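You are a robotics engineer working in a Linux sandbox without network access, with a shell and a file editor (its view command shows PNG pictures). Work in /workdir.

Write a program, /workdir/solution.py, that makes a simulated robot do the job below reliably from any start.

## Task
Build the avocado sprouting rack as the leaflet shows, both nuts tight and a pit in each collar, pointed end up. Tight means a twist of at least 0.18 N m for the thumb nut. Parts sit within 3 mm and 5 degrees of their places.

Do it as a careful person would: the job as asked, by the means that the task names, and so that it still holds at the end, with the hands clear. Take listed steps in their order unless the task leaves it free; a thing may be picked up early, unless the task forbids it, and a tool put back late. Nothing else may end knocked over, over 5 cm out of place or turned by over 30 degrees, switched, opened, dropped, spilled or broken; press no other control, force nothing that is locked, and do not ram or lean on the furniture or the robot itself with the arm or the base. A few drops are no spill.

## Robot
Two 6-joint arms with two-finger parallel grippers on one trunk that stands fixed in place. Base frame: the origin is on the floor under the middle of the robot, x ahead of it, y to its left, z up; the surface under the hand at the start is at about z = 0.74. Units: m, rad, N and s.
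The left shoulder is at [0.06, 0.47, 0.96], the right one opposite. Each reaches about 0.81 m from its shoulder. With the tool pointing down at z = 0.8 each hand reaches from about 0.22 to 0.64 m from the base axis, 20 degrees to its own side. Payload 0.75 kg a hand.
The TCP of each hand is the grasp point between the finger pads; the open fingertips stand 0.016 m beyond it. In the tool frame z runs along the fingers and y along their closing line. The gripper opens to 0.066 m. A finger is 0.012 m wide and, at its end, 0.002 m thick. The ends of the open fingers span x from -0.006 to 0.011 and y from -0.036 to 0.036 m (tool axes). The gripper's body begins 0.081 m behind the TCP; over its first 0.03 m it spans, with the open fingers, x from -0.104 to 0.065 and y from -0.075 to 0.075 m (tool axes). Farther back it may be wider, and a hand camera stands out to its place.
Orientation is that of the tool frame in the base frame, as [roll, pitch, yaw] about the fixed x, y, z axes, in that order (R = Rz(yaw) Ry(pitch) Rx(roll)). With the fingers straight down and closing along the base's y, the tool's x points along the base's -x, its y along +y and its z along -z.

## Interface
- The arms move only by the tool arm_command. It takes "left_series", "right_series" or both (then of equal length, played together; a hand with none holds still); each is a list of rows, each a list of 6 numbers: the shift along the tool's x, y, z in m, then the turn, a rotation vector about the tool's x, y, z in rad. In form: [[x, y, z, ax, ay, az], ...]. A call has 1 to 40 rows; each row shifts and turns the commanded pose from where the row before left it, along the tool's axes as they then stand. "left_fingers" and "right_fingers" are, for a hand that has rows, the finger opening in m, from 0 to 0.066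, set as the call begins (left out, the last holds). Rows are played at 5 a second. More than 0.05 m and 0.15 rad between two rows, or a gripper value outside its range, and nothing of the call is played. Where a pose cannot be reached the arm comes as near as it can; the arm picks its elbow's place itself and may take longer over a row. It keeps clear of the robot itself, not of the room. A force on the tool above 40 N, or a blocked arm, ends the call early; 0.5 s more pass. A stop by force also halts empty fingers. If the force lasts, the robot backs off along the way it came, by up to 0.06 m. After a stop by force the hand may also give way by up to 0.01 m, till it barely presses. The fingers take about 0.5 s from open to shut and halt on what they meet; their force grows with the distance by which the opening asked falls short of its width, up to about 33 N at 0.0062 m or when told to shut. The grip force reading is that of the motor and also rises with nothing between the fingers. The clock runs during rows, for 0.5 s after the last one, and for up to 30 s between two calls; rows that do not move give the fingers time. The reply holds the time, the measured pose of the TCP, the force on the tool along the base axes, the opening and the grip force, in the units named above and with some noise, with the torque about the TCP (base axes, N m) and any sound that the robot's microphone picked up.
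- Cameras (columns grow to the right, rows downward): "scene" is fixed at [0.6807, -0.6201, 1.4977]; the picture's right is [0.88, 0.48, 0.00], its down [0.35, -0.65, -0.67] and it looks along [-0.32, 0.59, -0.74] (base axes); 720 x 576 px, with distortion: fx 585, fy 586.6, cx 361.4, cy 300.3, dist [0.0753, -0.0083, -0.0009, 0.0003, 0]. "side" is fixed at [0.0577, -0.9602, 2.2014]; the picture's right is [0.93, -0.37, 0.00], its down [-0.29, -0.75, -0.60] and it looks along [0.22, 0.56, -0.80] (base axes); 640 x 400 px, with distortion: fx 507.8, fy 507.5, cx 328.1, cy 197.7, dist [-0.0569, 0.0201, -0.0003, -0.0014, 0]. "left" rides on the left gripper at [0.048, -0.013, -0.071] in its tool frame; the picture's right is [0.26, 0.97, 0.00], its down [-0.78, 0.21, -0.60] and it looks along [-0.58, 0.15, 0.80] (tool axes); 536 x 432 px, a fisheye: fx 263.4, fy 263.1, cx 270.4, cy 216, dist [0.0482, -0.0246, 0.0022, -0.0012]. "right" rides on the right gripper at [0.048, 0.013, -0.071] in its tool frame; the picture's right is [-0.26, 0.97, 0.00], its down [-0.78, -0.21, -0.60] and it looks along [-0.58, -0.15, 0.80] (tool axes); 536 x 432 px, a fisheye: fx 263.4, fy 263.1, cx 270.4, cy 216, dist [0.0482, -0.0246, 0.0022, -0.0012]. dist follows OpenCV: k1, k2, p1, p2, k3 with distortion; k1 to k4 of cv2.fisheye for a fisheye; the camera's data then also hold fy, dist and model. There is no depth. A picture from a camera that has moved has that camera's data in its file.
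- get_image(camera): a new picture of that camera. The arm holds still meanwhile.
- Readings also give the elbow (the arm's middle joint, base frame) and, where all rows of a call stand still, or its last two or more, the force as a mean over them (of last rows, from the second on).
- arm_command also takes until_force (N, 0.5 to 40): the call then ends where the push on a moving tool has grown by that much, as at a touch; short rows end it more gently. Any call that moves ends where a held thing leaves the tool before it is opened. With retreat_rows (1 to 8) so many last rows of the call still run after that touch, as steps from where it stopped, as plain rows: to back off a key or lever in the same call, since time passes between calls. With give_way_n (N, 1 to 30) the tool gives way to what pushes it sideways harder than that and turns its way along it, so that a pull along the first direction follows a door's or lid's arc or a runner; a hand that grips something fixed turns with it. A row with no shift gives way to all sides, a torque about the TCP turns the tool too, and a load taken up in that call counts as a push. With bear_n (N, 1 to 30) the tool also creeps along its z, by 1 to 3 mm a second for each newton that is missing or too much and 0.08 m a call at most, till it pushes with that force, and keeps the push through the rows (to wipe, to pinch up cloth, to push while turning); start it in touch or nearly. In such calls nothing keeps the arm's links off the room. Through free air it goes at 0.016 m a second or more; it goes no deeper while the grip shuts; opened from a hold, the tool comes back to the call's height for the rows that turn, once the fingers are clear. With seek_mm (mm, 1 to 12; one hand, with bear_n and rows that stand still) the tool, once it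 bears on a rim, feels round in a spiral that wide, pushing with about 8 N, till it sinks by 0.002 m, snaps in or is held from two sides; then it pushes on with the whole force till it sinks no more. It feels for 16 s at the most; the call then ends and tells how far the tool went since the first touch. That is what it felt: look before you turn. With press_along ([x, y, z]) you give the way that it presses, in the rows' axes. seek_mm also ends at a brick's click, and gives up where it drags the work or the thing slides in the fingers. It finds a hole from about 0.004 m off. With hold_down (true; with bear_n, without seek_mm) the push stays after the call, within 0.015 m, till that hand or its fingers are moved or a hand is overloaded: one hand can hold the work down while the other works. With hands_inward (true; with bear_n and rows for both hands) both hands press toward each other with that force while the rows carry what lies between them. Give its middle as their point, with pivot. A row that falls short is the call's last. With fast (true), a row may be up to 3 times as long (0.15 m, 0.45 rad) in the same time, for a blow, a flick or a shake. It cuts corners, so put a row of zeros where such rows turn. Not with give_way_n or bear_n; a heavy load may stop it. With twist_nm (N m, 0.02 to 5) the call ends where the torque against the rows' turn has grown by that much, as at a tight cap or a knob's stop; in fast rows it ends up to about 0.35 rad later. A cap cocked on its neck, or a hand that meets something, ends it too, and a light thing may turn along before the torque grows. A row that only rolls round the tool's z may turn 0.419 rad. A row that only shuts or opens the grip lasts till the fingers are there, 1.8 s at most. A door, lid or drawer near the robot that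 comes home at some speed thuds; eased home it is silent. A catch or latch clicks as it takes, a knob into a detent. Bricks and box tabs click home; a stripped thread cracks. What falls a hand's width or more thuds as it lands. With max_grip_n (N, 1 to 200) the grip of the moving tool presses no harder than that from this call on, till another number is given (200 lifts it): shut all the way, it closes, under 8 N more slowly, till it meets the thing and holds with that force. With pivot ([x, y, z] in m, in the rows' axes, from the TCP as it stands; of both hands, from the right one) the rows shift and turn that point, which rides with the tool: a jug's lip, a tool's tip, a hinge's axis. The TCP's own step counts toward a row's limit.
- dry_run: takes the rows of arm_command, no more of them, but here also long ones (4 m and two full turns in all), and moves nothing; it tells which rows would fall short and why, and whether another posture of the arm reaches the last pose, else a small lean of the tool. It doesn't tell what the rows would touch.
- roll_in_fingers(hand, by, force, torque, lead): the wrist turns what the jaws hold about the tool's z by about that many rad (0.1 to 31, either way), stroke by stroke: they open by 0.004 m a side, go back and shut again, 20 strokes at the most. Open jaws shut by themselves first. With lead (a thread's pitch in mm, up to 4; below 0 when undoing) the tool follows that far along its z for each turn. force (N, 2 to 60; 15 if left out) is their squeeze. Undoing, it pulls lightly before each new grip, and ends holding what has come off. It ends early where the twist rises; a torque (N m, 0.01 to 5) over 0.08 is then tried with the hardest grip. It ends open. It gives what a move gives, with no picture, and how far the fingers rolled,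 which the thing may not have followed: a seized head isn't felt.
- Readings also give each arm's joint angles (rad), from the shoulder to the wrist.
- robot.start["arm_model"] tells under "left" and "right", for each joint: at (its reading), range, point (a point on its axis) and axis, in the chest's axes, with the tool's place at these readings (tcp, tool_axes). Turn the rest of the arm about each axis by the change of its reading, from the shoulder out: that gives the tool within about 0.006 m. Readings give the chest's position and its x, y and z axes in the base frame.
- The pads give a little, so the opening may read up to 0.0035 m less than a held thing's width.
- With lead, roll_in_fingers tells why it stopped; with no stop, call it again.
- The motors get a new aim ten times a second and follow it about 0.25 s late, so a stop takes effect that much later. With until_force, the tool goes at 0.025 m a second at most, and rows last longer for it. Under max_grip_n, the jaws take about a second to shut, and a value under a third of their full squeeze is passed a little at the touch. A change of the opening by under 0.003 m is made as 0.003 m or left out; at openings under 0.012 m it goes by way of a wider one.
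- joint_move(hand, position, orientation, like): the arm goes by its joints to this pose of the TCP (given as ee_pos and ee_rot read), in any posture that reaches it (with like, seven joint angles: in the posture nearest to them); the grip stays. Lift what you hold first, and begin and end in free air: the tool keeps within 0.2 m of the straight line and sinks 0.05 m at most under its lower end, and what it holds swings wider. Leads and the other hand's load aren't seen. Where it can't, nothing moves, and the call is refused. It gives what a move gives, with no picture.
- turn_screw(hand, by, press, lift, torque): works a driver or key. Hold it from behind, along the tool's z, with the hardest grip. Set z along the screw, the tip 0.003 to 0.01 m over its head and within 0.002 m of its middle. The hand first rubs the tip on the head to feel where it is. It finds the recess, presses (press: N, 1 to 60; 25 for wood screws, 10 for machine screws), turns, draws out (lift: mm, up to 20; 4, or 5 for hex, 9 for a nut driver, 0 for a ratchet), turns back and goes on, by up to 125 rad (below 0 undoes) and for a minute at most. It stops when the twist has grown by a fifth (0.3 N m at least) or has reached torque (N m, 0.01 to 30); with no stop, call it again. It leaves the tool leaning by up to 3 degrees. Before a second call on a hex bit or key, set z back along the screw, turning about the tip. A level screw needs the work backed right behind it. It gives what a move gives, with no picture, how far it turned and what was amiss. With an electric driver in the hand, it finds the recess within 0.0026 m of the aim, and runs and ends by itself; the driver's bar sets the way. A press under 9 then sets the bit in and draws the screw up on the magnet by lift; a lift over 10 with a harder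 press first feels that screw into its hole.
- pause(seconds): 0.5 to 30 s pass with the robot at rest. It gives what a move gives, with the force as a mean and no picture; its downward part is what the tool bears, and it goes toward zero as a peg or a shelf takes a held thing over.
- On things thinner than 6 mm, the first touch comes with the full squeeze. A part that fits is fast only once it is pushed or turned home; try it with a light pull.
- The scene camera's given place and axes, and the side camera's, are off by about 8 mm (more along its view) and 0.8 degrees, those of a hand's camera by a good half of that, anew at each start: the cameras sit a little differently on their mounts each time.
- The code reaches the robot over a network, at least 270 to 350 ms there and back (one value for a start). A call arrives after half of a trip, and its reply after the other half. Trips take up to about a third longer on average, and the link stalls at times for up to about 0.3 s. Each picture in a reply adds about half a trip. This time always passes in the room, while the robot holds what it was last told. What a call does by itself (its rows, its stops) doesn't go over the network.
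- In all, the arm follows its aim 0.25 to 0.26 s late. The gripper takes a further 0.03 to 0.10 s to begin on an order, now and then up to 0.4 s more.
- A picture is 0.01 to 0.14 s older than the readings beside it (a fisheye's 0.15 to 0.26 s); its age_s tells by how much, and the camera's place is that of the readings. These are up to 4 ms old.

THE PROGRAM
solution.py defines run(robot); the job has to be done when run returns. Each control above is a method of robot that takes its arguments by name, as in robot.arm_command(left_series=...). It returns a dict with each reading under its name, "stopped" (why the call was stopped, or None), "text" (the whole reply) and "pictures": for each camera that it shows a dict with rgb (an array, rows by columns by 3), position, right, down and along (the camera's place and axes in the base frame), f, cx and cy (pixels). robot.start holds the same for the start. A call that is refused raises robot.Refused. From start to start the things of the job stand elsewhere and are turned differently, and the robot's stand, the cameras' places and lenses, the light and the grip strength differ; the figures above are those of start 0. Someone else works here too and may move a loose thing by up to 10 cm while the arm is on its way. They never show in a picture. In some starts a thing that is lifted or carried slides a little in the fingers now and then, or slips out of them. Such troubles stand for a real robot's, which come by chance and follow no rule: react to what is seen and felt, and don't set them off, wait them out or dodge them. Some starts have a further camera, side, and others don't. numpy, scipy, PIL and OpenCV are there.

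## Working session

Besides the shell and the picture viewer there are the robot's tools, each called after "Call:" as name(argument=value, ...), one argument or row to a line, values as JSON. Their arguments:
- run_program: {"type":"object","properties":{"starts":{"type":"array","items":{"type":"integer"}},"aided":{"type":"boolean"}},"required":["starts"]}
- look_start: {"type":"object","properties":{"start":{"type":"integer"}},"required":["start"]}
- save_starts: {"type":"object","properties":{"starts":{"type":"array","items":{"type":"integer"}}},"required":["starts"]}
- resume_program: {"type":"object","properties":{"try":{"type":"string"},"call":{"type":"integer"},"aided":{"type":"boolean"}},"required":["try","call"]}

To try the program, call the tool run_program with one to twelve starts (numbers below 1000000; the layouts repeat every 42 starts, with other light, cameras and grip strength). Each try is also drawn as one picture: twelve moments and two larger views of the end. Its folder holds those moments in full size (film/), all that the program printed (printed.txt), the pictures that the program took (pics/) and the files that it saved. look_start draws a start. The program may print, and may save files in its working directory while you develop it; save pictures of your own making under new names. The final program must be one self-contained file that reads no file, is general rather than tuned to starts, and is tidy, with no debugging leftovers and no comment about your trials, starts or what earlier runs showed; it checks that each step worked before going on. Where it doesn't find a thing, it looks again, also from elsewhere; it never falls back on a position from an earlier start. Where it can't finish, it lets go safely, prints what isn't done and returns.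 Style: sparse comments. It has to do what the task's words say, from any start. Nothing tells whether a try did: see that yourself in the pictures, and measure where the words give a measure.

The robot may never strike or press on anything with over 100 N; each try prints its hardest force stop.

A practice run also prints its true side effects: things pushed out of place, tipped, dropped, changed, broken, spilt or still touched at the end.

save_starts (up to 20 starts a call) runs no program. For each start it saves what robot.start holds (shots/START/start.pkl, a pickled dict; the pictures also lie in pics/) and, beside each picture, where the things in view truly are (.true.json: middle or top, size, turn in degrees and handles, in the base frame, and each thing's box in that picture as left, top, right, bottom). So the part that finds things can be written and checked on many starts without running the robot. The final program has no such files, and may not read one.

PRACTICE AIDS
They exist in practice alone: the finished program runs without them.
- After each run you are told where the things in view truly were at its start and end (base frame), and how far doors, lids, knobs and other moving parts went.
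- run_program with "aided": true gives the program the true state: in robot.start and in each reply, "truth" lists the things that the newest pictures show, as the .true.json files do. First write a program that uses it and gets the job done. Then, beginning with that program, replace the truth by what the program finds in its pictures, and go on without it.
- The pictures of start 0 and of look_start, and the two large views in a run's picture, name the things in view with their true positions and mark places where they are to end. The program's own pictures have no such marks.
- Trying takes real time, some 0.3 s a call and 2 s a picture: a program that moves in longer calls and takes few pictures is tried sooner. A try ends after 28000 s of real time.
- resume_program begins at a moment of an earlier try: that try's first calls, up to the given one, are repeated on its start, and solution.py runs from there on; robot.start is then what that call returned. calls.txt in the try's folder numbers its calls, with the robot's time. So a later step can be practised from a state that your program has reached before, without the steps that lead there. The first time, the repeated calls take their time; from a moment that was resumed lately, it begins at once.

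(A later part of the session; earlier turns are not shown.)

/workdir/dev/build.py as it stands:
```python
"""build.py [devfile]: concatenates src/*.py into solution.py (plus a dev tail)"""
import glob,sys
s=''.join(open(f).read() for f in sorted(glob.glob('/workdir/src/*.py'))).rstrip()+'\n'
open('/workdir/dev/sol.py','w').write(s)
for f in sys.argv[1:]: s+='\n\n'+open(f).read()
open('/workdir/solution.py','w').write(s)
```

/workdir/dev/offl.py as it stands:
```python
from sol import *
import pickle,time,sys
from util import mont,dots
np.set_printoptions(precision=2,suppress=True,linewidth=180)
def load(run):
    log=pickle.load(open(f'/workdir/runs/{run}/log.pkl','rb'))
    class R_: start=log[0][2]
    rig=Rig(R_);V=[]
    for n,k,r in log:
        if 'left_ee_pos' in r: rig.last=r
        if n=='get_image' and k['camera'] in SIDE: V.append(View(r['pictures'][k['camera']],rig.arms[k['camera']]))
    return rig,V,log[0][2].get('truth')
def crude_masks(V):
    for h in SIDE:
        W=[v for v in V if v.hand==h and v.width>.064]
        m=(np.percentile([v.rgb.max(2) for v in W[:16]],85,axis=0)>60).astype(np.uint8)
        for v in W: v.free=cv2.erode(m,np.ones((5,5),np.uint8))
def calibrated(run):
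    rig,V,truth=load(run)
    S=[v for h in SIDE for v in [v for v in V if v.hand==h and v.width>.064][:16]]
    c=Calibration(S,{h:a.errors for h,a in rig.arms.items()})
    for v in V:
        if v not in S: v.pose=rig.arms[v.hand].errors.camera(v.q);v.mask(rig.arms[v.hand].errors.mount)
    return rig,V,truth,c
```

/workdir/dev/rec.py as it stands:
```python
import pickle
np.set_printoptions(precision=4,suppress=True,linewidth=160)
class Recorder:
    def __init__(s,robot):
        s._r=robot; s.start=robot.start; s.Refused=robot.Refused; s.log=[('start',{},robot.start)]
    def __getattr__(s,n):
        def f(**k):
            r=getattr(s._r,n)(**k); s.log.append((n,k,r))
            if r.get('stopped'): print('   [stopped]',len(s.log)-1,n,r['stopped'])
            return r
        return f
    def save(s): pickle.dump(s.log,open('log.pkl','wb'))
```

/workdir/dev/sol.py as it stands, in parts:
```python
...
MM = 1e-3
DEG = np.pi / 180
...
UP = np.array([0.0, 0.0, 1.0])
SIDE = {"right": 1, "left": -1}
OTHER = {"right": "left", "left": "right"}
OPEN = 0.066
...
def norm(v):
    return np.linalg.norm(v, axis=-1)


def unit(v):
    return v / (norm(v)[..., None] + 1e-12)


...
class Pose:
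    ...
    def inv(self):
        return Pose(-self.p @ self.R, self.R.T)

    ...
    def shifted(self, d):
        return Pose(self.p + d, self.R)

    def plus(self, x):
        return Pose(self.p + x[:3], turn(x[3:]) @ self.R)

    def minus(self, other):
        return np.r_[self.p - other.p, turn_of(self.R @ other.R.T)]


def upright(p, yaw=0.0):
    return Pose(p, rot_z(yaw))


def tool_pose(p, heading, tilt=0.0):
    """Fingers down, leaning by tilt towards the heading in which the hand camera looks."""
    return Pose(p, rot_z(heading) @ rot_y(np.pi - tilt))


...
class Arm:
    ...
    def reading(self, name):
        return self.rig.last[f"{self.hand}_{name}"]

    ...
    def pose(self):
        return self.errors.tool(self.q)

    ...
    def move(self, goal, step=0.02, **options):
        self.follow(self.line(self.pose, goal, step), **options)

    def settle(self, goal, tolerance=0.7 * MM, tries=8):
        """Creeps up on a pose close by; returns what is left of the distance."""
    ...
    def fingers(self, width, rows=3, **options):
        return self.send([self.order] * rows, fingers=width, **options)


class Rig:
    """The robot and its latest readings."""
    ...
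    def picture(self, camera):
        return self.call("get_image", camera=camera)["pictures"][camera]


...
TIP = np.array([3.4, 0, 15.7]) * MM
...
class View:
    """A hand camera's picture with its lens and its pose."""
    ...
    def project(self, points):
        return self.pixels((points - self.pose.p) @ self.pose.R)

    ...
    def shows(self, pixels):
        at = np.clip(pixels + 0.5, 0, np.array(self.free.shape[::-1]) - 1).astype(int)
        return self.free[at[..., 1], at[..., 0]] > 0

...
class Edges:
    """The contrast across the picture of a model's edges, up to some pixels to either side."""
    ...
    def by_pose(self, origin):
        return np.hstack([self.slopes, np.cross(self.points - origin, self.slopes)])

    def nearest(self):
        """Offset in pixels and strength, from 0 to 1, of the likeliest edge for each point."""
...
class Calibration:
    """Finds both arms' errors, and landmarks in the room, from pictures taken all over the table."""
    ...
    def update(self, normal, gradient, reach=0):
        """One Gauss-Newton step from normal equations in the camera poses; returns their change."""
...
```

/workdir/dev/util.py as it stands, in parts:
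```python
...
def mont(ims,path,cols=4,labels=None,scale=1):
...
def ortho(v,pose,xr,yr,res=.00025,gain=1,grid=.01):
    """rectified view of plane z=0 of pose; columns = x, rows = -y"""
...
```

View /workdir/tmp/a.png

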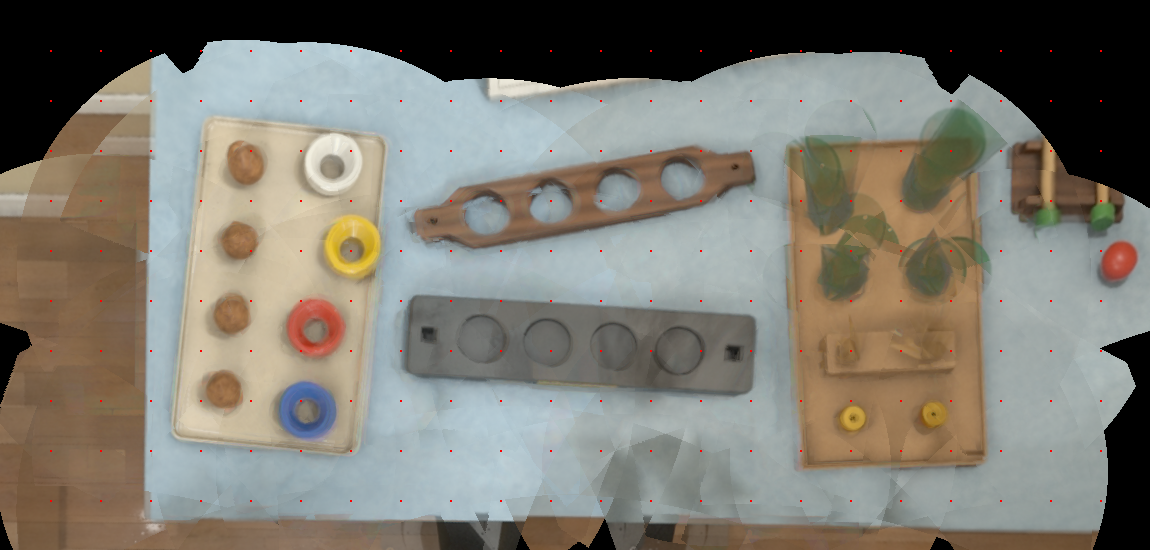

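```bash
cd /workdir && cat > dev/t_common.py <<'E'
SURVEY=[(.33,.17,1.0,0,0),(.33,.36,.98,0,0),(.40,.42,.97,50,15),(.52,.36,.98,-40,10),(.52,.25,.97,10,30),(.40,.22,.96,90,0),(.42,.10,.96,120,5),
 (.45,.02,.95,50,35),(.36,.0,.95,10,20),(.34,.08,.95,-45,0),(.30,.2,.95,-90,0),(.30,.30,.95,-20,25),(.30,.28,1.05,40,-20),(.45,.33,.95,150,0),(.40,.15,.94,70,40),(.34,.33,1.0,30,0)]
OUT=open('out.txt','w')
def say(*a): print(*a,file=OUT,flush=True)
def park(a): a.move(tool_pose([.3,-.38*SIDE[a.hand],1.02],0),.03)
def look(a): return View(a.rig.picture(a.hand),a)
def survey(rig):
    for a in rig.arms.values(): park(a)
    V=[]
    for h,a in rig.arms.items():
        s=SIDE[h]
        for x,y,z,hd,t in SURVEY:
            a.move(tool_pose([x,-s*y,z],s*hd*DEG,t*DEG),.03);V.append(look(a))
        park(a)
    Calibration(V,{h:a.errors for h,a in rig.arms.items()})
    return V
def tip(p,hd,t=0):
    T=tool_pose(p,hd*DEG,t*DEG);return T.shifted(-T.R@TIP)
def st(a,msg=''):
    r=a.rig.last;say(msg,'#%d'%(len(a.rig.robot.log)-1),'tip',(a.pose@TIP*1e3).round(1),'F',a.reading('contact_force'),'T',a.reading('torque'),'w',a.width,a.reading('grip_force'),'lead',(a.lead*1e3).round(0),[l for l in r['text'].split('\n') if 'sound' in l or 'heard' in l])
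E
cat > dev/t_show.py <<'E'
def run(robot):
    robot=Recorder(robot); rig=Rig(robot);shots={}
    try:
        V=survey(rig);r,l=rig.arms['right'],rig.arms['left']
        for name,a,p,hd,w,drop in (('post',r,(.399,-.296,.808),3,.04,.03),('nut',r,(.332,-.302,.753),3,.04,0),('vase',r,(.479,-.293,.835),3,OPEN,.04),('collar',l,(.422,.234,.757),85,OPEN,0),('pit',l,(.361,.326,.761),0,.056,0)):
            o=rig.arms[OTHER[a.hand]];s=SIDE[a.hand];G=tip(p,hd);up=lambda T,z:Pose([*T.p[:2],z],T.R)
            a.move(up(G,.98),fingers=w);a.move(G.shifted([0,0,.05]));a.settle(G.shifted([0,0,.05]));shots[name+'_pre']=look(a)
            a.move(G,.01);a.settle(G,1e-3,3);st(a,name+' at');shots[name+'_at']=look(a)
            a.fingers(0,6,max_grip_n=15);st(a,'shut');shots[name+'_shut']=look(a)
            for dz in (.005,.01,.02,.04): a.move(G.shifted([0,0,dz]),.005);st(a,'lift')
            a.move(up(G,.99));shots[name+'_held']=look(a)
            c=np.array([.33,-.04*s,.92])
            o.move(tool_pose(c+[0,.12*s,.048-drop],-90*s*DEG,85*DEG),.03)
            for k,h2 in enumerate((0,90*s)):
                a.move(tip(c,h2));shots[name+'_side%d'%k]=(look(o),a.pose);st(a,'shown')
            park(o)
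            a.move(up(G,.99));a.move(G.shifted([0,0,.03]));a.settle(G.shifted([0,0,.03]),.5e-3);a.move(G,.005);st(a,'down')
            a.fingers(w);a.move(up(G,.98));park(a)
    finally: robot.save();pickle.dump({k:(vars(v[0])|{'pose':(v[0].pose.p,v[0].pose.R)},(v[1].p,v[1].R)) if type(v)is tuple else (vars(v)|{'pose':(v.pose.p,v.pose.R)},None) for k,v in shots.items()},open('shots.pkl','wb'))
E
python3 dev/build.py dev/rec.py dev/t_common.py dev/t_show.py
```

```text
(no output)
```

Call:
run_program(
  starts=[0],
  aided=true,
)

```text
start 0: the program ran to its end; ended at 572 s after 251 calls; force stops 0; side effects: none; picture: runs/010_start0/film.png
truly, at the start (base frame, m): slate rack base middle [0.409, -0.024, 0.751], turned -93.0 degrees; walnut rail middle [0.563, -0.025, 0.746], turned -79.0 degrees; rack post middle [0.403, -0.293, 0.797], turned -87.0 degrees; rack post middle [0.408, -0.373, 0.797], turned -87.0 degrees; glass vase middle [0.483, -0.286, 0.799], turned 3.0 degrees; yellow pit collar middle [0.503, 0.206, 0.754], turned 115.0 degrees; avocado pit middle [0.358, 0.332, 0.766], turned -5.0 degrees; glass vase middle [0.488, -0.371, 0.799], turned 3.0 degrees; blue pit collar middle [0.34, 0.249, 0.754], turned -5.0 degrees; avocado pit middle [0.433, 0.326, 0.766], turned -5.0 degrees; glass vase middle [0.552, -0.271, 0.799], turned -86.0 degrees; white pit collar middle [0.585, 0.226, 0.754], turned -5.0 degrees; avocado pit middle [0.508, 0.319, 0.766], turned -5.0 degrees; glass vase middle [0.573, -0.366, 0.799], turned 3.0 degrees; red pit collar middle [0.422, 0.241, 0.754], turned -5.0 degrees; avocado pit middle [0.582, 0.312, 0.766], turned -5.0 degrees
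truly, at the end (base frame, m): slate rack base middle [0.409, -0.024, 0.751], turned -93.0 degrees; walnut rail middle [0.563, -0.025, 0.746], turned -79.0 degrees; rack post middle [0.404, -0.292, 0.797], turned -86.0 degrees; rack post middle [0.408, -0.373, 0.797], turned -87.0 degrees; glass vase middle [0.485, -0.285, 0.799], turned 3.0 degrees; yellow pit collar middle [0.503, 0.206, 0.754], turned 115.0 degrees; avocado pit middle [0.359, 0.328, 0.766], turned -7.0 degrees; glass vase middle [0.488, -0.371, 0.799], turned 3.0 degrees; blue pit collar middle [0.34, 0.249, 0.754], turned -5.0 degrees; avocado pit middle [0.433, 0.326, 0.766], turned -5.0 degrees; glass vase middle [0.552, -0.271, 0.799], turned -86.0 degrees; white pit collar middle [0.585, 0.226, 0.754], turned -5.0 degrees; avocado pit middle [0.508, 0.319, 0.766], turned -5.0 degrees; glass vase middle [0.573, -0.366, 0.799], turned 3.0 degrees; red pit collar middle [0.422, 0.242, 0.754], turned -5.0 degrees; avocado pit middle [0.582, 0.312, 0.766], turned -5.0 degrees
```

```bash
cd /workdir/dev && cut -c1-170 ../runs/010_start0/out.txt | grep -v shown | awk '{print}' | sed 's/\[\]//' | head -48; cat >> offl.py <<'E'
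def unview(d):
    v=View.__new__(View);v.__dict__.update(d);v.pose=Pose(*d['pose']);return v
E
cat > m1.py <<'E'
from offl import *
from util import ortho
S=pickle.load(open('/workdir/runs/010_start0/shots.pkl','rb'));ims=[];ims2=[]
for n in ('post','nut','vase','collar','pit'):
  for k in (0,1):
    d,T=S[n+'_side%d'%k];v=unview(d);T=Pose(*T);p=T@TIP;v.rgb=(255*(v.rgb/255)**.6).astype(np.uint8)
    e=unit((v.pose.p-p)*[1,1,0]);P=Pose(p,np.array([np.cross(UP,e),UP,e]).T);print(n,k,(P.inv@v.pose.p*1e3).round(0))
    if n in('post','vase'): ims.append(ortho(v,P,(-.03,.03),(-.105,.045),res=.0002))
    else: ims2.append(ortho(v,P,(-.035,.035),(-.025,.03),res=.00016))
mont(ims,'/workdir/tmp/a.png',cols=4);mont(ims2[::2]+ims2[1::2],'/workdir/tmp/b.png',cols=3)
E
python3 m1.py
```

```text
post at #80 tip [ 399.  -295.8  808.6] F [-0.5, -0.2, 1.0] T [-0.03, 0.03, 0.0] w 0.04 0.0 lead [-3. 12.  5. -4.  2.  2.] 
shut #82 tip [ 397.9 -296.3  806.7] F [-1.1, -0.9, 1.5] T [0.04, -0.03, 0.0] w 0.0194 12.5 lead [-3.  7.  5. -4. -1.  1.] 
lift #84 tip [ 398.5 -296.   810.9] F [0.3, -0.8, -1.6] T [-0.01, -0.02, -0.01] w 0.0194 15.8 lead [  4. -14.  -8.  -3.   4.  -6.] 
lift #85 tip [ 398.9 -296.3  816.3] F [-0.3, -0.4, -1.3] T [0.02, -0.01, -0.02] w 0.0194 16.3 lead [  5. -12.  -9.  -3.   4.  -4.] 
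lift #86 tip [ 398.4 -296.2  826.3] F [-0.2, -0.7, -1.5] T [0.0, -0.08, -0.04] w 0.0194 16.3 lead [  4. -11. -11.  -2.   4.  -6.] 
lift #87 tip [ 398.5 -296.1  847.6] F [0.4, 0.0, -2.3] T [0.01, -0.02, 0.0] w 0.0191 15.9 lead [  4. -10.  -7.  -2.  -1.  -5.] 
down #98 tip [ 398.9 -296.5  807.6] F [0.0, 0.4, 1.8] T [0.01, 0.0, 0.04] w 0.0191 16.0 lead [ 5.  9.  6. -2.  1.  5.] 
nut at #109 tip [ 332.4 -301.7  753.3] F [0.5, 0.2, 1.9] T [-0.01, 0.05, -0.03] w 0.0403 0.1 lead [ 3. 12.  7.  2.  3. -6.] 
shut #111 tip [ 330.2 -302.9  751.8] F [-0.2, 0.5, 2.1] T [-0.05, 0.0, -0.03] w 0.0256 12.6 lead [ 3.  7.  8.  0. -4. -3.] 
lift #113 tip [ 333.1 -301.8  757.5] F [-0.5, -0.5, -2.3] T [0.05, 0.01, -0.02] w 0.0256 12.8 lead [  1. -13.  -3.   4.  -1.  -1.] 
lift #114 tip [ 332.4 -300.7  762. ] F [1.2, 1.1, -2.1] T [0.0, -0.03, -0.01] w 0.0256 12.7 lead [ -4. -13.   9.  -4.   4.   3.] 
lift #115 tip [ 330.6 -302.4  772. ] F [-0.5, 1.5, -2.6] T [0.03, -0.03, 0.02] w 0.0256 12.6 lead [ -4. -11.   0.  -3.  -0.   5.] 
lift #116 tip [ 332.9 -301.1  791.8] F [0.1, -0.2, -2.7] T [0.01, -0.05, 0.02] w 0.0256 12.4 lead [ -2. -15.  -4.  -4.   3.   3.] 
down #135 tip [ 332.2 -301.9  752.6] F [0.2, -0.5, 4.8] T [-0.08, 0.09, -0.03] w 0.0252 16.0 lead [-0.  6. 10.  0. -4. -5.] 
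vase at #143 tip [ 479.  -293.   835.4] F [0.2, 0.5, 1.1] T [-0.01, 0.05, 0.02] w 0.0659 0.0 lead [ 3.  9.  8.  3. -3. -2.] 
shut #145 tip [ 477.8 -293.2  833.7] F [1.2, 1.0, 4.3] T [-0.1, 0.05, 0.0] w 0.0425 12.5 lead [ 3.  9.  3.  2.  1. -2.] 
lift #147 tip [ 475.7 -293.7  835.5] F [0.3, 0.0, -2.1] T [0.03, -0.02, -0.03] w 0.0425 12.4 lead [ -4. -14. -12.  -1.   3.   1.] 
lift #148 tip [ 478.3 -293.5  842.2] F [1.2, 0.3, -3.1] T [0.06, -0.04, 0.01] w 0.0425 12.3 lead [ -3. -15.  -4.   0.  -3.   1.] 
lift #149 tip [ 478.  -293.1  852.7] F [-0.1, 0.0, -3.1] T [0.03, -0.04, -0.03] w 0.0425 12.8 lead [ -3. -15.  -4.  -0.  -4.  -4.] 
lift #150 tip [ 479.6 -293.2  873.6] F [-0.1, -0.2, -2.8] T [0.02, -0.07, -0.07] w 0.0425 13.0 lead [ -3. -10. -10.  -1.   4.  -2.] 
down #169 tip [ 478.8 -292.8  837.2] F [0.7, -0.3, -0.8] T [0.0, 0.03, -0.01] w 0.0425 12.9 lead [ 2. 15.  1. -2.  4.  4.] 
collar at #185 tip [422.5 234.5 755.9] F [0.7, 0.2, -1.3] T [0.03, 0.01, -0.02] w 0.0659 0.0 lead [ -8. -11.  -6.  -3.   5.   5.] 
shut #187 tip [422.3 234.1 756.4] F [0.8, 0.0, -0.4] T [-0.01, -0.02, 0.01] w 0.0554 12.4 lead [-8. -8. -9. -1.  8. -0.] 
lift #189 tip [422.4 234.7 760.4] F [0.5, -1.0, -1.5] T [-0.02, -0.04, -0.04] w 0.0554 12.6 lead [ -5. -11. -10.  -1.   4.  -3.] 
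lift #190 tip [421.6 235.1 764.5] F [0.3, 0.0, -1.7] T [-0.01, -0.04, -0.07] w 0.0554 12.6 lead [ -4. -13. -10.  -3.   4.  -1.] 
lift #191 tip [420.5 235.9 774.1] F [0.1, 0.0, -2.4] T [0.02, -0.02, -0.01] w 0.0554 12.7 lead [ -5. -13. -11.  -2.   2.   6.] 
lift #192 tip [420.  235.6 794.3] F [-0.4, -0.2, -3.1] T [-0.04, -0.03, -0.03] w 0.0554 12.7 lead [ -4. -15.  -7.  -1.  -4.   5.] 
down #211 tip [421.1 234.5 757.3] F [1.0, -0.3, 0.4] T [0.03, 0.06, -0.03] w 0.0554 13.2 lead [-2. 11.  4. -1. -2.  3.] 
pit at #222 tip [361.2 325.7 760.6] F [1.5, -0.3, 0.8] T [-0.02, 0.02, 0.0] w 0.0554 0.1 lead [-3. 10.  8.  3.  0.  1.] 
shut #224 tip [359.8 326.  759.8] F [0.9, -0.9, 3.7] T [0.03, 0.05, 0.0] w 0.0346 15.7 lead [-0.  7.  9. -2. -6.  4.] 
lift #226 tip [360.6 325.4 765.8] F [1.2, -0.8, -1.3] T [-0.03, -0.03, -0.03] w 0.0346 16.1 lead [ 5. -8.  3. -0.  4.  1.] 
lift #227 tip [360.  325.2 771.1] F [0.4, 0.1, -2.1] T [0.03, -0.07, -0.02] w 0.0346 15.9 lead [ 6. -9. -7.  3. -3. -2.] 
lift #228 tip [360.9 324.9 780.6] F [-0.5, 0.3, -2.3] T [-0.03, -0.09, -0.04] w 0.0346 16.3 lead [  6. -13.  -3.   3.  -3.   0.] 
lift #229 tip [361.6 326.  801.1] F [-0.5, -0.5, -1.5] T [0.02, -0.02, 0.0] w 0.0346 16.0 lead [  2. -11.  -3.   4.  -4.  -4.] 
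down #248 tip [360.3 324.8 761.1] F [-0.7, 0.0, 10.6] T [0.12, 0.15, 0.03] w 0.0346 16.2 lead [ 4. 12.  2.  4.  4. -4.] 
post 0 [  0. -21. 187.]
post 1 [  0. -22. 187.]
nut 0 [  0.   6. 189.]
nut 1 [  0.   6. 189.]
vase 0 [  0. -33. 192.]
vase 1 [  0. -33. 191.]
collar 0 [  0.   5. 200.]
collar 1 [  0.   5. 199.]
pit 0 [  0.   4. 195.]
pit 1 [  0.   4. 195.]
```

View /workdir/tmp/a.png

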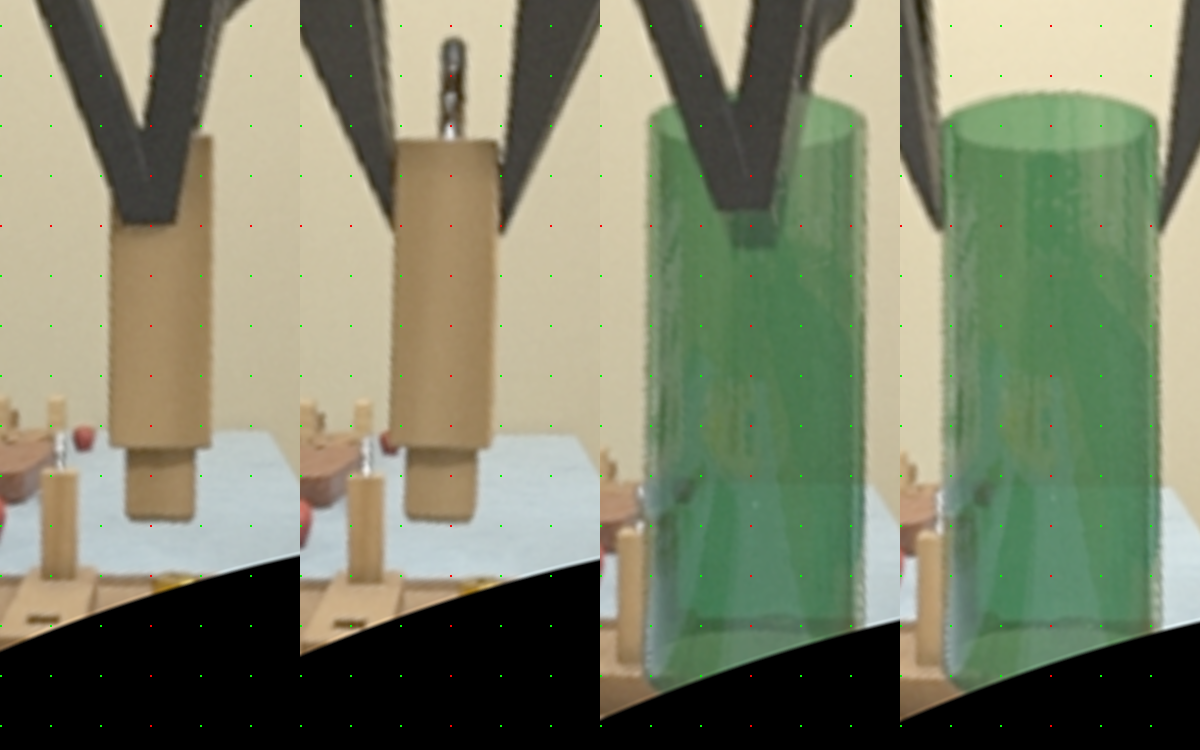

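View /workdir/tmp/b.png

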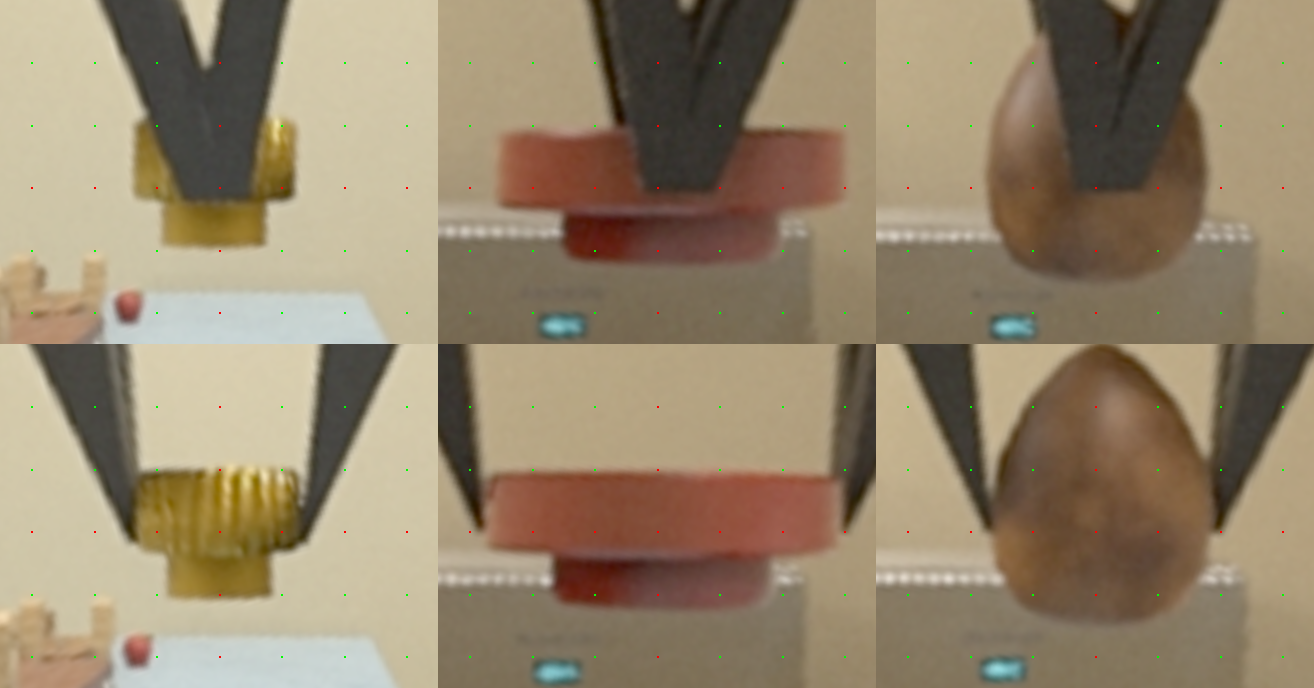

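```bash
cd /workdir && cat > src/f_shapes.py <<'E'
# ---------------------------------------------------------------- shapes

class Sweep:
    """A solid or a hole whose section, round, square or a board's, grows by a margin that changes with height."""

    def __init__(self, section, profile, x=0.0, hole=False):
        self.section, self.x, self.hole = section, x * MM, hole
        self.margin, self.z = np.array(profile, float).T * MM
        self.board = None if isinstance(section, str) else np.array(section, float) * MM

    def ring(self):
        if self.board is not None:
            half = np.vstack([self.board[::-1], self.board * [-1, 1]])
            points = np.vstack([half, -half])
            a = unit(np.roll(points, -1, 0) - points)[:, ::-1] * [1, -1]
            b = np.roll(a, 1, 0)
            return points, (a + b) / (1 + (a * b).sum(1))[:, None]
        if self.section == "square":
            return np.zeros((4, 2)), np.array([[1.0, 1], [-1, 1], [-1, -1], [1, -1]])
        a = np.linspace(0, 2 * np.pi, 48, endpoint=False)
        return np.zeros((48, 2)), np.c_[np.cos(a), np.sin(a)] * 1.001

    def edges(self):
        """Both ends of each edge and the normals of the faces that meet in it."""
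        points, outward = self.ring()
        flat = points + outward * self.margin[:, None, None] + [self.x, 0]
        corners = np.dstack([flat, np.broadcast_to(self.z[:, None], flat.shape[:2])])
        onward = np.roll(corners, -1, 1)
        faces = unit(np.cross(onward[:-1] - corners[1:], onward[1:] - corners[:-1])) * (-1 if self.hole else 1)
        cap = np.broadcast_to(UP, faces[:1].shape)
        capped = np.concatenate([-cap, faces, cap])
        rings = np.stack([corners, onward, capped[:-1], capped[1:]], 2)
        seams = np.stack([corners[:-1], corners[1:], faces, np.roll(faces, 1, 1)], 2)
        return np.concatenate([rings, seams]).reshape(-1, 4, 3)

    def distance(self, points):
        x, y, z = abs(points[..., 0] - self.x), abs(points[..., 1]), points[..., 2]
        if self.board is not None:
            side = np.maximum(y - np.interp(x, *self.board.T), x - self.board[-1, 0])
        else:
            side = np.maximum(x, y) if self.section == "square" else np.hypot(x, y)
        side = side - np.interp(z, self.z, self.margin)
        ends = np.maximum(self.z[0] - z, z - self.z[-1])
        if self.hole:
            return np.maximum(side, ends - MM)
        return np.hypot(np.maximum(side, 0), np.maximum(ends, 0)) + np.minimum(np.maximum(side, ends), 0)


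class Shape:
    """A part, standing on z = 0, with points along all its edges."""

    def __init__(self, *sweeps, spacing=2 * MM):
        self.sweeps = sweeps
        edges = np.concatenate([s.edges() for s in sweeps])
        length = norm(edges[:, 1] - edges[:, 0])
        count = np.ceil(length / spacing).astype(int)
        a, b, *normals = np.repeat(edges, count, 0).transpose(1, 0, 2)
        share = np.concatenate([(np.arange(n) + 0.5) / n for n in count])
        self.points, self.tangents, self.normals = a + share[:, None] * (b - a), unit(b - a), np.array(normals)
        self.lengths = np.repeat(length / count, count)
        self.sharp = (self.normals[0] * self.normals[1]).sum(1) < np.cos(35 * DEG)
        self.box = np.array([self.points.min(0), self.points.max(0)])
        self.height = self.box[1, 2]

    def distance(self, points, holes=True):
        d = np.min([s.distance(points) for s in self.sweeps if not s.hole], 0)
        return np.max([d] + [-s.distance(points) for s in self.sweeps if s.hole and holes], 0)

    def outline(self, eye):
        """Indices of the points on creases that face the eye and on the silhouette."""
        front = np.einsum("kni,ni->kn", self.normals, eye - self.points) > 0
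        return np.flatnonzero((front[0] != front[1]) | (self.sharp & front[0]))


def hides(shape, points, eye):
    """Which of the points the shape hides from the eye, all in the shape's frame."""
    rays = unit(eye - points)
    bounds = (shape.box[:, None] - points) / (rays + 1e-12)
    enter = np.maximum(bounds.min(0).max(1), 1.2 * MM)
    leave = np.minimum(bounds.max(0).min(1), norm(eye - points))
    hidden = enter < leave
    steps = enter[hidden, None] + (leave - enter)[hidden, None] * np.linspace(0, 1, 20) ** 1.5
    hidden[hidden] = (shape.distance(points[hidden, None] + steps[..., None] * rays[hidden, None]) < -0.25 * MM).any(1)
    return hidden


E
cat > src/f_shapez.py <<'E'
SLOTS = np.array([-99, -33, 33, 99])
SOCKETS = np.array([-152, 152])

BASE = Shape(Sweep([(165, 39), (168.7, 38), (171.5, 35.2), (172.5, 31.5)], [(0, 0), (0, 22)]),
             *(Sweep("round", [(23.5, 18), (23.5, 22)], x, hole=True) for x in SLOTS),
             *(Sweep("square", [(7.3, 6), (7.3, 21), (8.3, 22)], x, hole=True) for x in SOCKETS))
RAIL = Shape(Sweep([(120, 30), (140, 15), (166, 15), (170, 11)], [(0, 0), (0, 12)]),
             *(Sweep("round", [(23.5, 0), (23.5, 12)], x, hole=True) for x in SLOTS),
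             *(Sweep("round", [(3.5, 0), (3.5, 12)], x, hole=True) for x in SOCKETS))
POST = Shape(Sweep("square", [(7, 0), (7, 15), (10, 15), (10, 74)]), Sweep("round", [(2.8, 74), (2.8, 97)]))
NUT = Shape(Sweep("round", [(8.2, 0), (8.2, 8), (13, 8), (13, 20)]), Sweep("round", [(3, 0), (3, 20)], hole=True))
VASE = Shape(Sweep("round", [(22, 0), (22, 110)]), Sweep("round", [(19, 5), (19, 110)], hole=True))
COLLAR = Shape(Sweep("round", [(17.5, 0), (17.5, 8), (28, 8), (28, 20)]),
               Sweep("round", [(11, 0), (11, 8), (22, 20)], hole=True))
PIT = Shape(Sweep("round", [(8, 0), (12.5, 2.5), (16, 7), (17.6, 12), (18, 18), (17, 25), (14, 32), (9.5, 38.5), (5, 43), (1, 45)]))


E
cat > src/g_fit.py <<'E'
# ---------------------------------------------------------------- fitting shapes to pictures

DICE = np.random.default_rng(0).normal(size=(1500, 6)) * np.linspace(0, 1.3, 1500)[:, None]
VIEW_SPREAD = np.array([0.5 * MM] * 3 + [0.12 * DEG] * 3)


def spread(shift, angle, frame=np.eye(3)):
    """Square root of a pose's covariance, from spreads in mm and degrees along a frame's axes."""
    return np.kron(np.eye(2), frame) * np.r_[np.ones(3) * shift * MM, np.ones(3) * angle * DEG]


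class Thing:
    def __init__(self, name, shape, pose):
        self.name, self.shape, self.pose = name, shape, pose
        self.support = self.seen = 0.0

    def hides(self, points, eye):
        return hides(self.shape, self.pose.inv @ points, self.pose.inv @ eye)

    def outline(self, view, others=(), most=260):
        """Points and tangents, in its own frame, of the edges that a view should show."""
        shape, eye = self.shape, self.pose.inv @ view.pose.p
        at = shape.outline(eye)
        at = at[view.shows(view.project(self.pose @ shape.points[at]))]
        rays = eye - shape.points[at]
        pixels = view.focal[0] * shape.lengths[at] * norm(np.cross(shape.tangents[at], rays)) / norm(rays) ** 2
        at = at[np.diff(np.cumsum(pixels) // max(2.5, pixels.sum() / most), prepend=0) > 0]
        for thing in [self] + [t for t in others if t is not self]:
            at = at[~thing.hides(self.pose @ shape.points[at], view.pose.p)]
        return shape.points[at], shape.tangents[at]

    def edges(self, view, outline, reach):
        return Edges(view, self.pose @ outline[0], outline[1] @ self.pose.R.T, reach)

    def outlines(self, views, others):
        found = [(view, self.outline(view, others)) for view in views]
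        return [(view, outline) for view, outline in found if len(outline[0]) >= 6]


def search(thing, views, root, others=()):
    """Moves a thing to where its edges best meet those in the pictures, trying poses all over the given spread."""
    start = thing.pose
    for scale in (1, 0.5, 0.22, 0.1):
        trials = scale * DICE @ root.T
        score = -0.5 * (np.linalg.solve(root, (trials + thing.pose.minus(start)).T) ** 2).sum(0)
        for view, outline in thing.outlines(views, others):
            outline = [o[::1 + len(o) // 130] for o in outline]
            shifts = thing.edges(view, outline, 1).by_pose(thing.pose.p) @ trials.T
            size = np.percentile(abs(shifts[:, -100:]), 70)
            reach = int(min(3 * size + 3, 60))
            contrast = thing.edges(view, outline, reach).contrast
            merit = cv2.GaussianBlur(contrast ** 2 / (contrast ** 2 + 0.12 ** 2), (0, 1), max(0.6, size / 7))
            merit = np.pad(merit - merit.mean(1, keepdims=True), ((0, 0), (1, 1)))
            at = np.clip(shifts + reach + 2.5, 0, 2 * reach + 4).astype(int)
            score += 0.7 * np.take_along_axis(merit, at, 1).sum(0)
        thing.pose = thing.pose.plus(trials[score.argmax()])


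def refine(roots, views, others=(), view_spread=VIEW_SPREAD):
    """Fits things, each within its spread, and small corrections of the views' poses to the edges."""
    bodies = list(roots) + list(views)
    before = [b.pose for b in bodies]
    prior = block_diag(*[np.linalg.inv(r @ r.T) for r in roots.values()], *[np.diag(view_spread ** -2.0)] * len(views))
    for reach in (6, 4, 3, 3, 3):
        if reach != 4:
            outlines = {thing: thing.outlines(views, others) for thing in roots}
        normal, gradient = prior.copy(), prior @ np.concatenate([b.pose.minus(p) for b, p in zip(bodies, before)])
        for i, thing in enumerate(roots):
            thing.support = thing.seen = 0
            for view, outline in outlines[thing]:
                edges = thing.edges(view, outline, reach)
                offset, strength = edges.nearest()
                J = np.hstack([edges.by_pose(thing.pose.p), -edges.by_pose(view.pose.p)])
                weight = 0.3 * strength / (0.4 ** 2 + (1.5 * offset / reach) ** 2) / (1 + (offset / reach) ** 2 * 4)
                at = np.r_[6 * i + np.arange(6), 6 * bodies.index(view) + np.arange(6)]
                normal[np.ix_(at, at)] += J.T * weight @ J
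                gradient[at] -= J.T @ (weight * offset)
                thing.support += (strength * np.exp(-offset ** 2)).sum()
                thing.seen += len(offset)
            thing.support /= max(thing.seen, 1)
        for body, step in zip(bodies, np.linalg.solve(normal, -gradient).reshape(-1, 6)):
            body.pose = body.pose.plus(step)


E
python3 dev/build.py; cat >> dev/offl.py <<'E'
def overlay(v,things,others=None,zoom=None,size=400,gamma=.6,pad=12,centre=None):
    """crop round the first thing (or centre), outlines drawn"""
    others=things if others is None else others
    t=things[0];uv=v.project(t.pose@t.shape.points[::7]) if centre is None else v.project(centre[0]+centre[1]*np.r_[np.eye(3),-np.eye(3)])
    lo=np.maximum(uv.min(0)-pad,0);hi=np.minimum(uv.max(0)+pad,[536,432]);c=(lo+hi)/2;s=zoom or size/max((hi-lo).max(),20)
    A=np.float32([[s,0,size/2-s*c[0]],[0,s,size/2-s*c[1]]])
    im=cv2.warpAffine((255*(v.rgb/255)**gamma).astype(np.uint8),A,(size,size),flags=cv2.INTER_CUBIC)
    for t in things:
        o=t.outline(v,others)
        if len(o[0])==0: continue
        e=t.edges(v,o,3);off,st=e.nearest()
        for p,g in zip((e.at-c)*s+size/2,st*np.exp(-off**2)): cv2.circle(im,(int(round(p[0])),int(round(p[1]))),1,(0,255,0) if g>.4 else (255,0,60),-1)
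    return im
E
cd dev; cat > m1.py <<'E'
from offl import *
V,err,truth,L=pickle.load(open('/workdir/runs/008_start0/cal.pkl','rb'));V=V[:16]+V[21:37]
T=[Thing('base',BASE,upright([.405,-.031,.74],-93*DEG)),Thing('rail',RAIL,upright([.559,-.034,.74],-79*DEG)),Thing('post',POST,upright([.397,-.293,.749],3*DEG)),Thing('nut',NUT,upright([.335,-.305,.744])),
 Thing('vase',VASE,upright([.479,-.289,.744])),Thing('collar',COLLAR,upright([.426,.238,.744])),Thing('pit',PIT,upright([.358,.322,.744]))]
ims=[]
for t in T:
    W=sorted([v for v in V if len(t.outline(v,T)[0])>20],key=lambda v:norm(v.pose.p-t.pose.p))[:6];W=[copy.copy(v) for v in W]
    t0=time.time();search(t,W,spread([5,5,.5],[.2,.2,2]),T);t1=time.time();p=t.pose.p*1e3
    refine({t:spread([5,5,1],[.5,.5,2])},W,T);print(t.name,p,t.pose.p*1e3,t.pose.yaw/DEG,t.support,t.seen,t1-t0,time.time()-t1)
    ims+=[overlay(v,[t],T,size=380) for v in W[:2]][:2 if t.name not in('nut','pit') else 1]
mont(ims,'/workdir/tmp/a.png',cols=4)
E
sed -i 's/np.ones(3) \* shift \* MM, np.ones(3) \* angle \* DEG/np.ones(3) * shift * MM, np.ones(3) * angle * DEG/' ../src/g_fit.py; python3 m1.py
```

```text
base [404.93 -29.04 739.68] [405.56 -29.41 738.47] -93.39704166105336 0.6909159060837468 1413 0.1938152313232422 0.11512517929077148
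rail [559.99 -32.89 740.3 ] [561.03 -32.74 738.11] -79.601334692531 0.733349992994935 1490 0.15123248100280762 0.10996651649475098
post [ 397.33 -298.99  748.92] [ 397.22 -299.26  748.05] 1.7112695122636967 0.5453748022257843 425 0.1466064453125 0.09733772277832031
nut [ 331.91 -302.36  743.97] [ 331.82 -302.31  742.5 ] -0.48258851553724535 0.47493424852576427 322 0.12560033798217773 0.07391071319580078
vase [ 477.06 -293.39  743.83] [ 477.43 -293.21  743.51] -0.8441350737415327 0.6608840651883522 740 0.12949728965759277 0.0823521614074707
collar [421.83 234.16 744.14] [422.52 234.77 741.07] -0.6373156065804895 0.5627150782729079 901 0.1440110206604004 0.1250290870666504
pit [359.37 327.02 744.18] [359.69 326.8  742.94] 0.4544667173558171 0.8611894720296823 246 0.12950706481933594 0.04874682426452637
```

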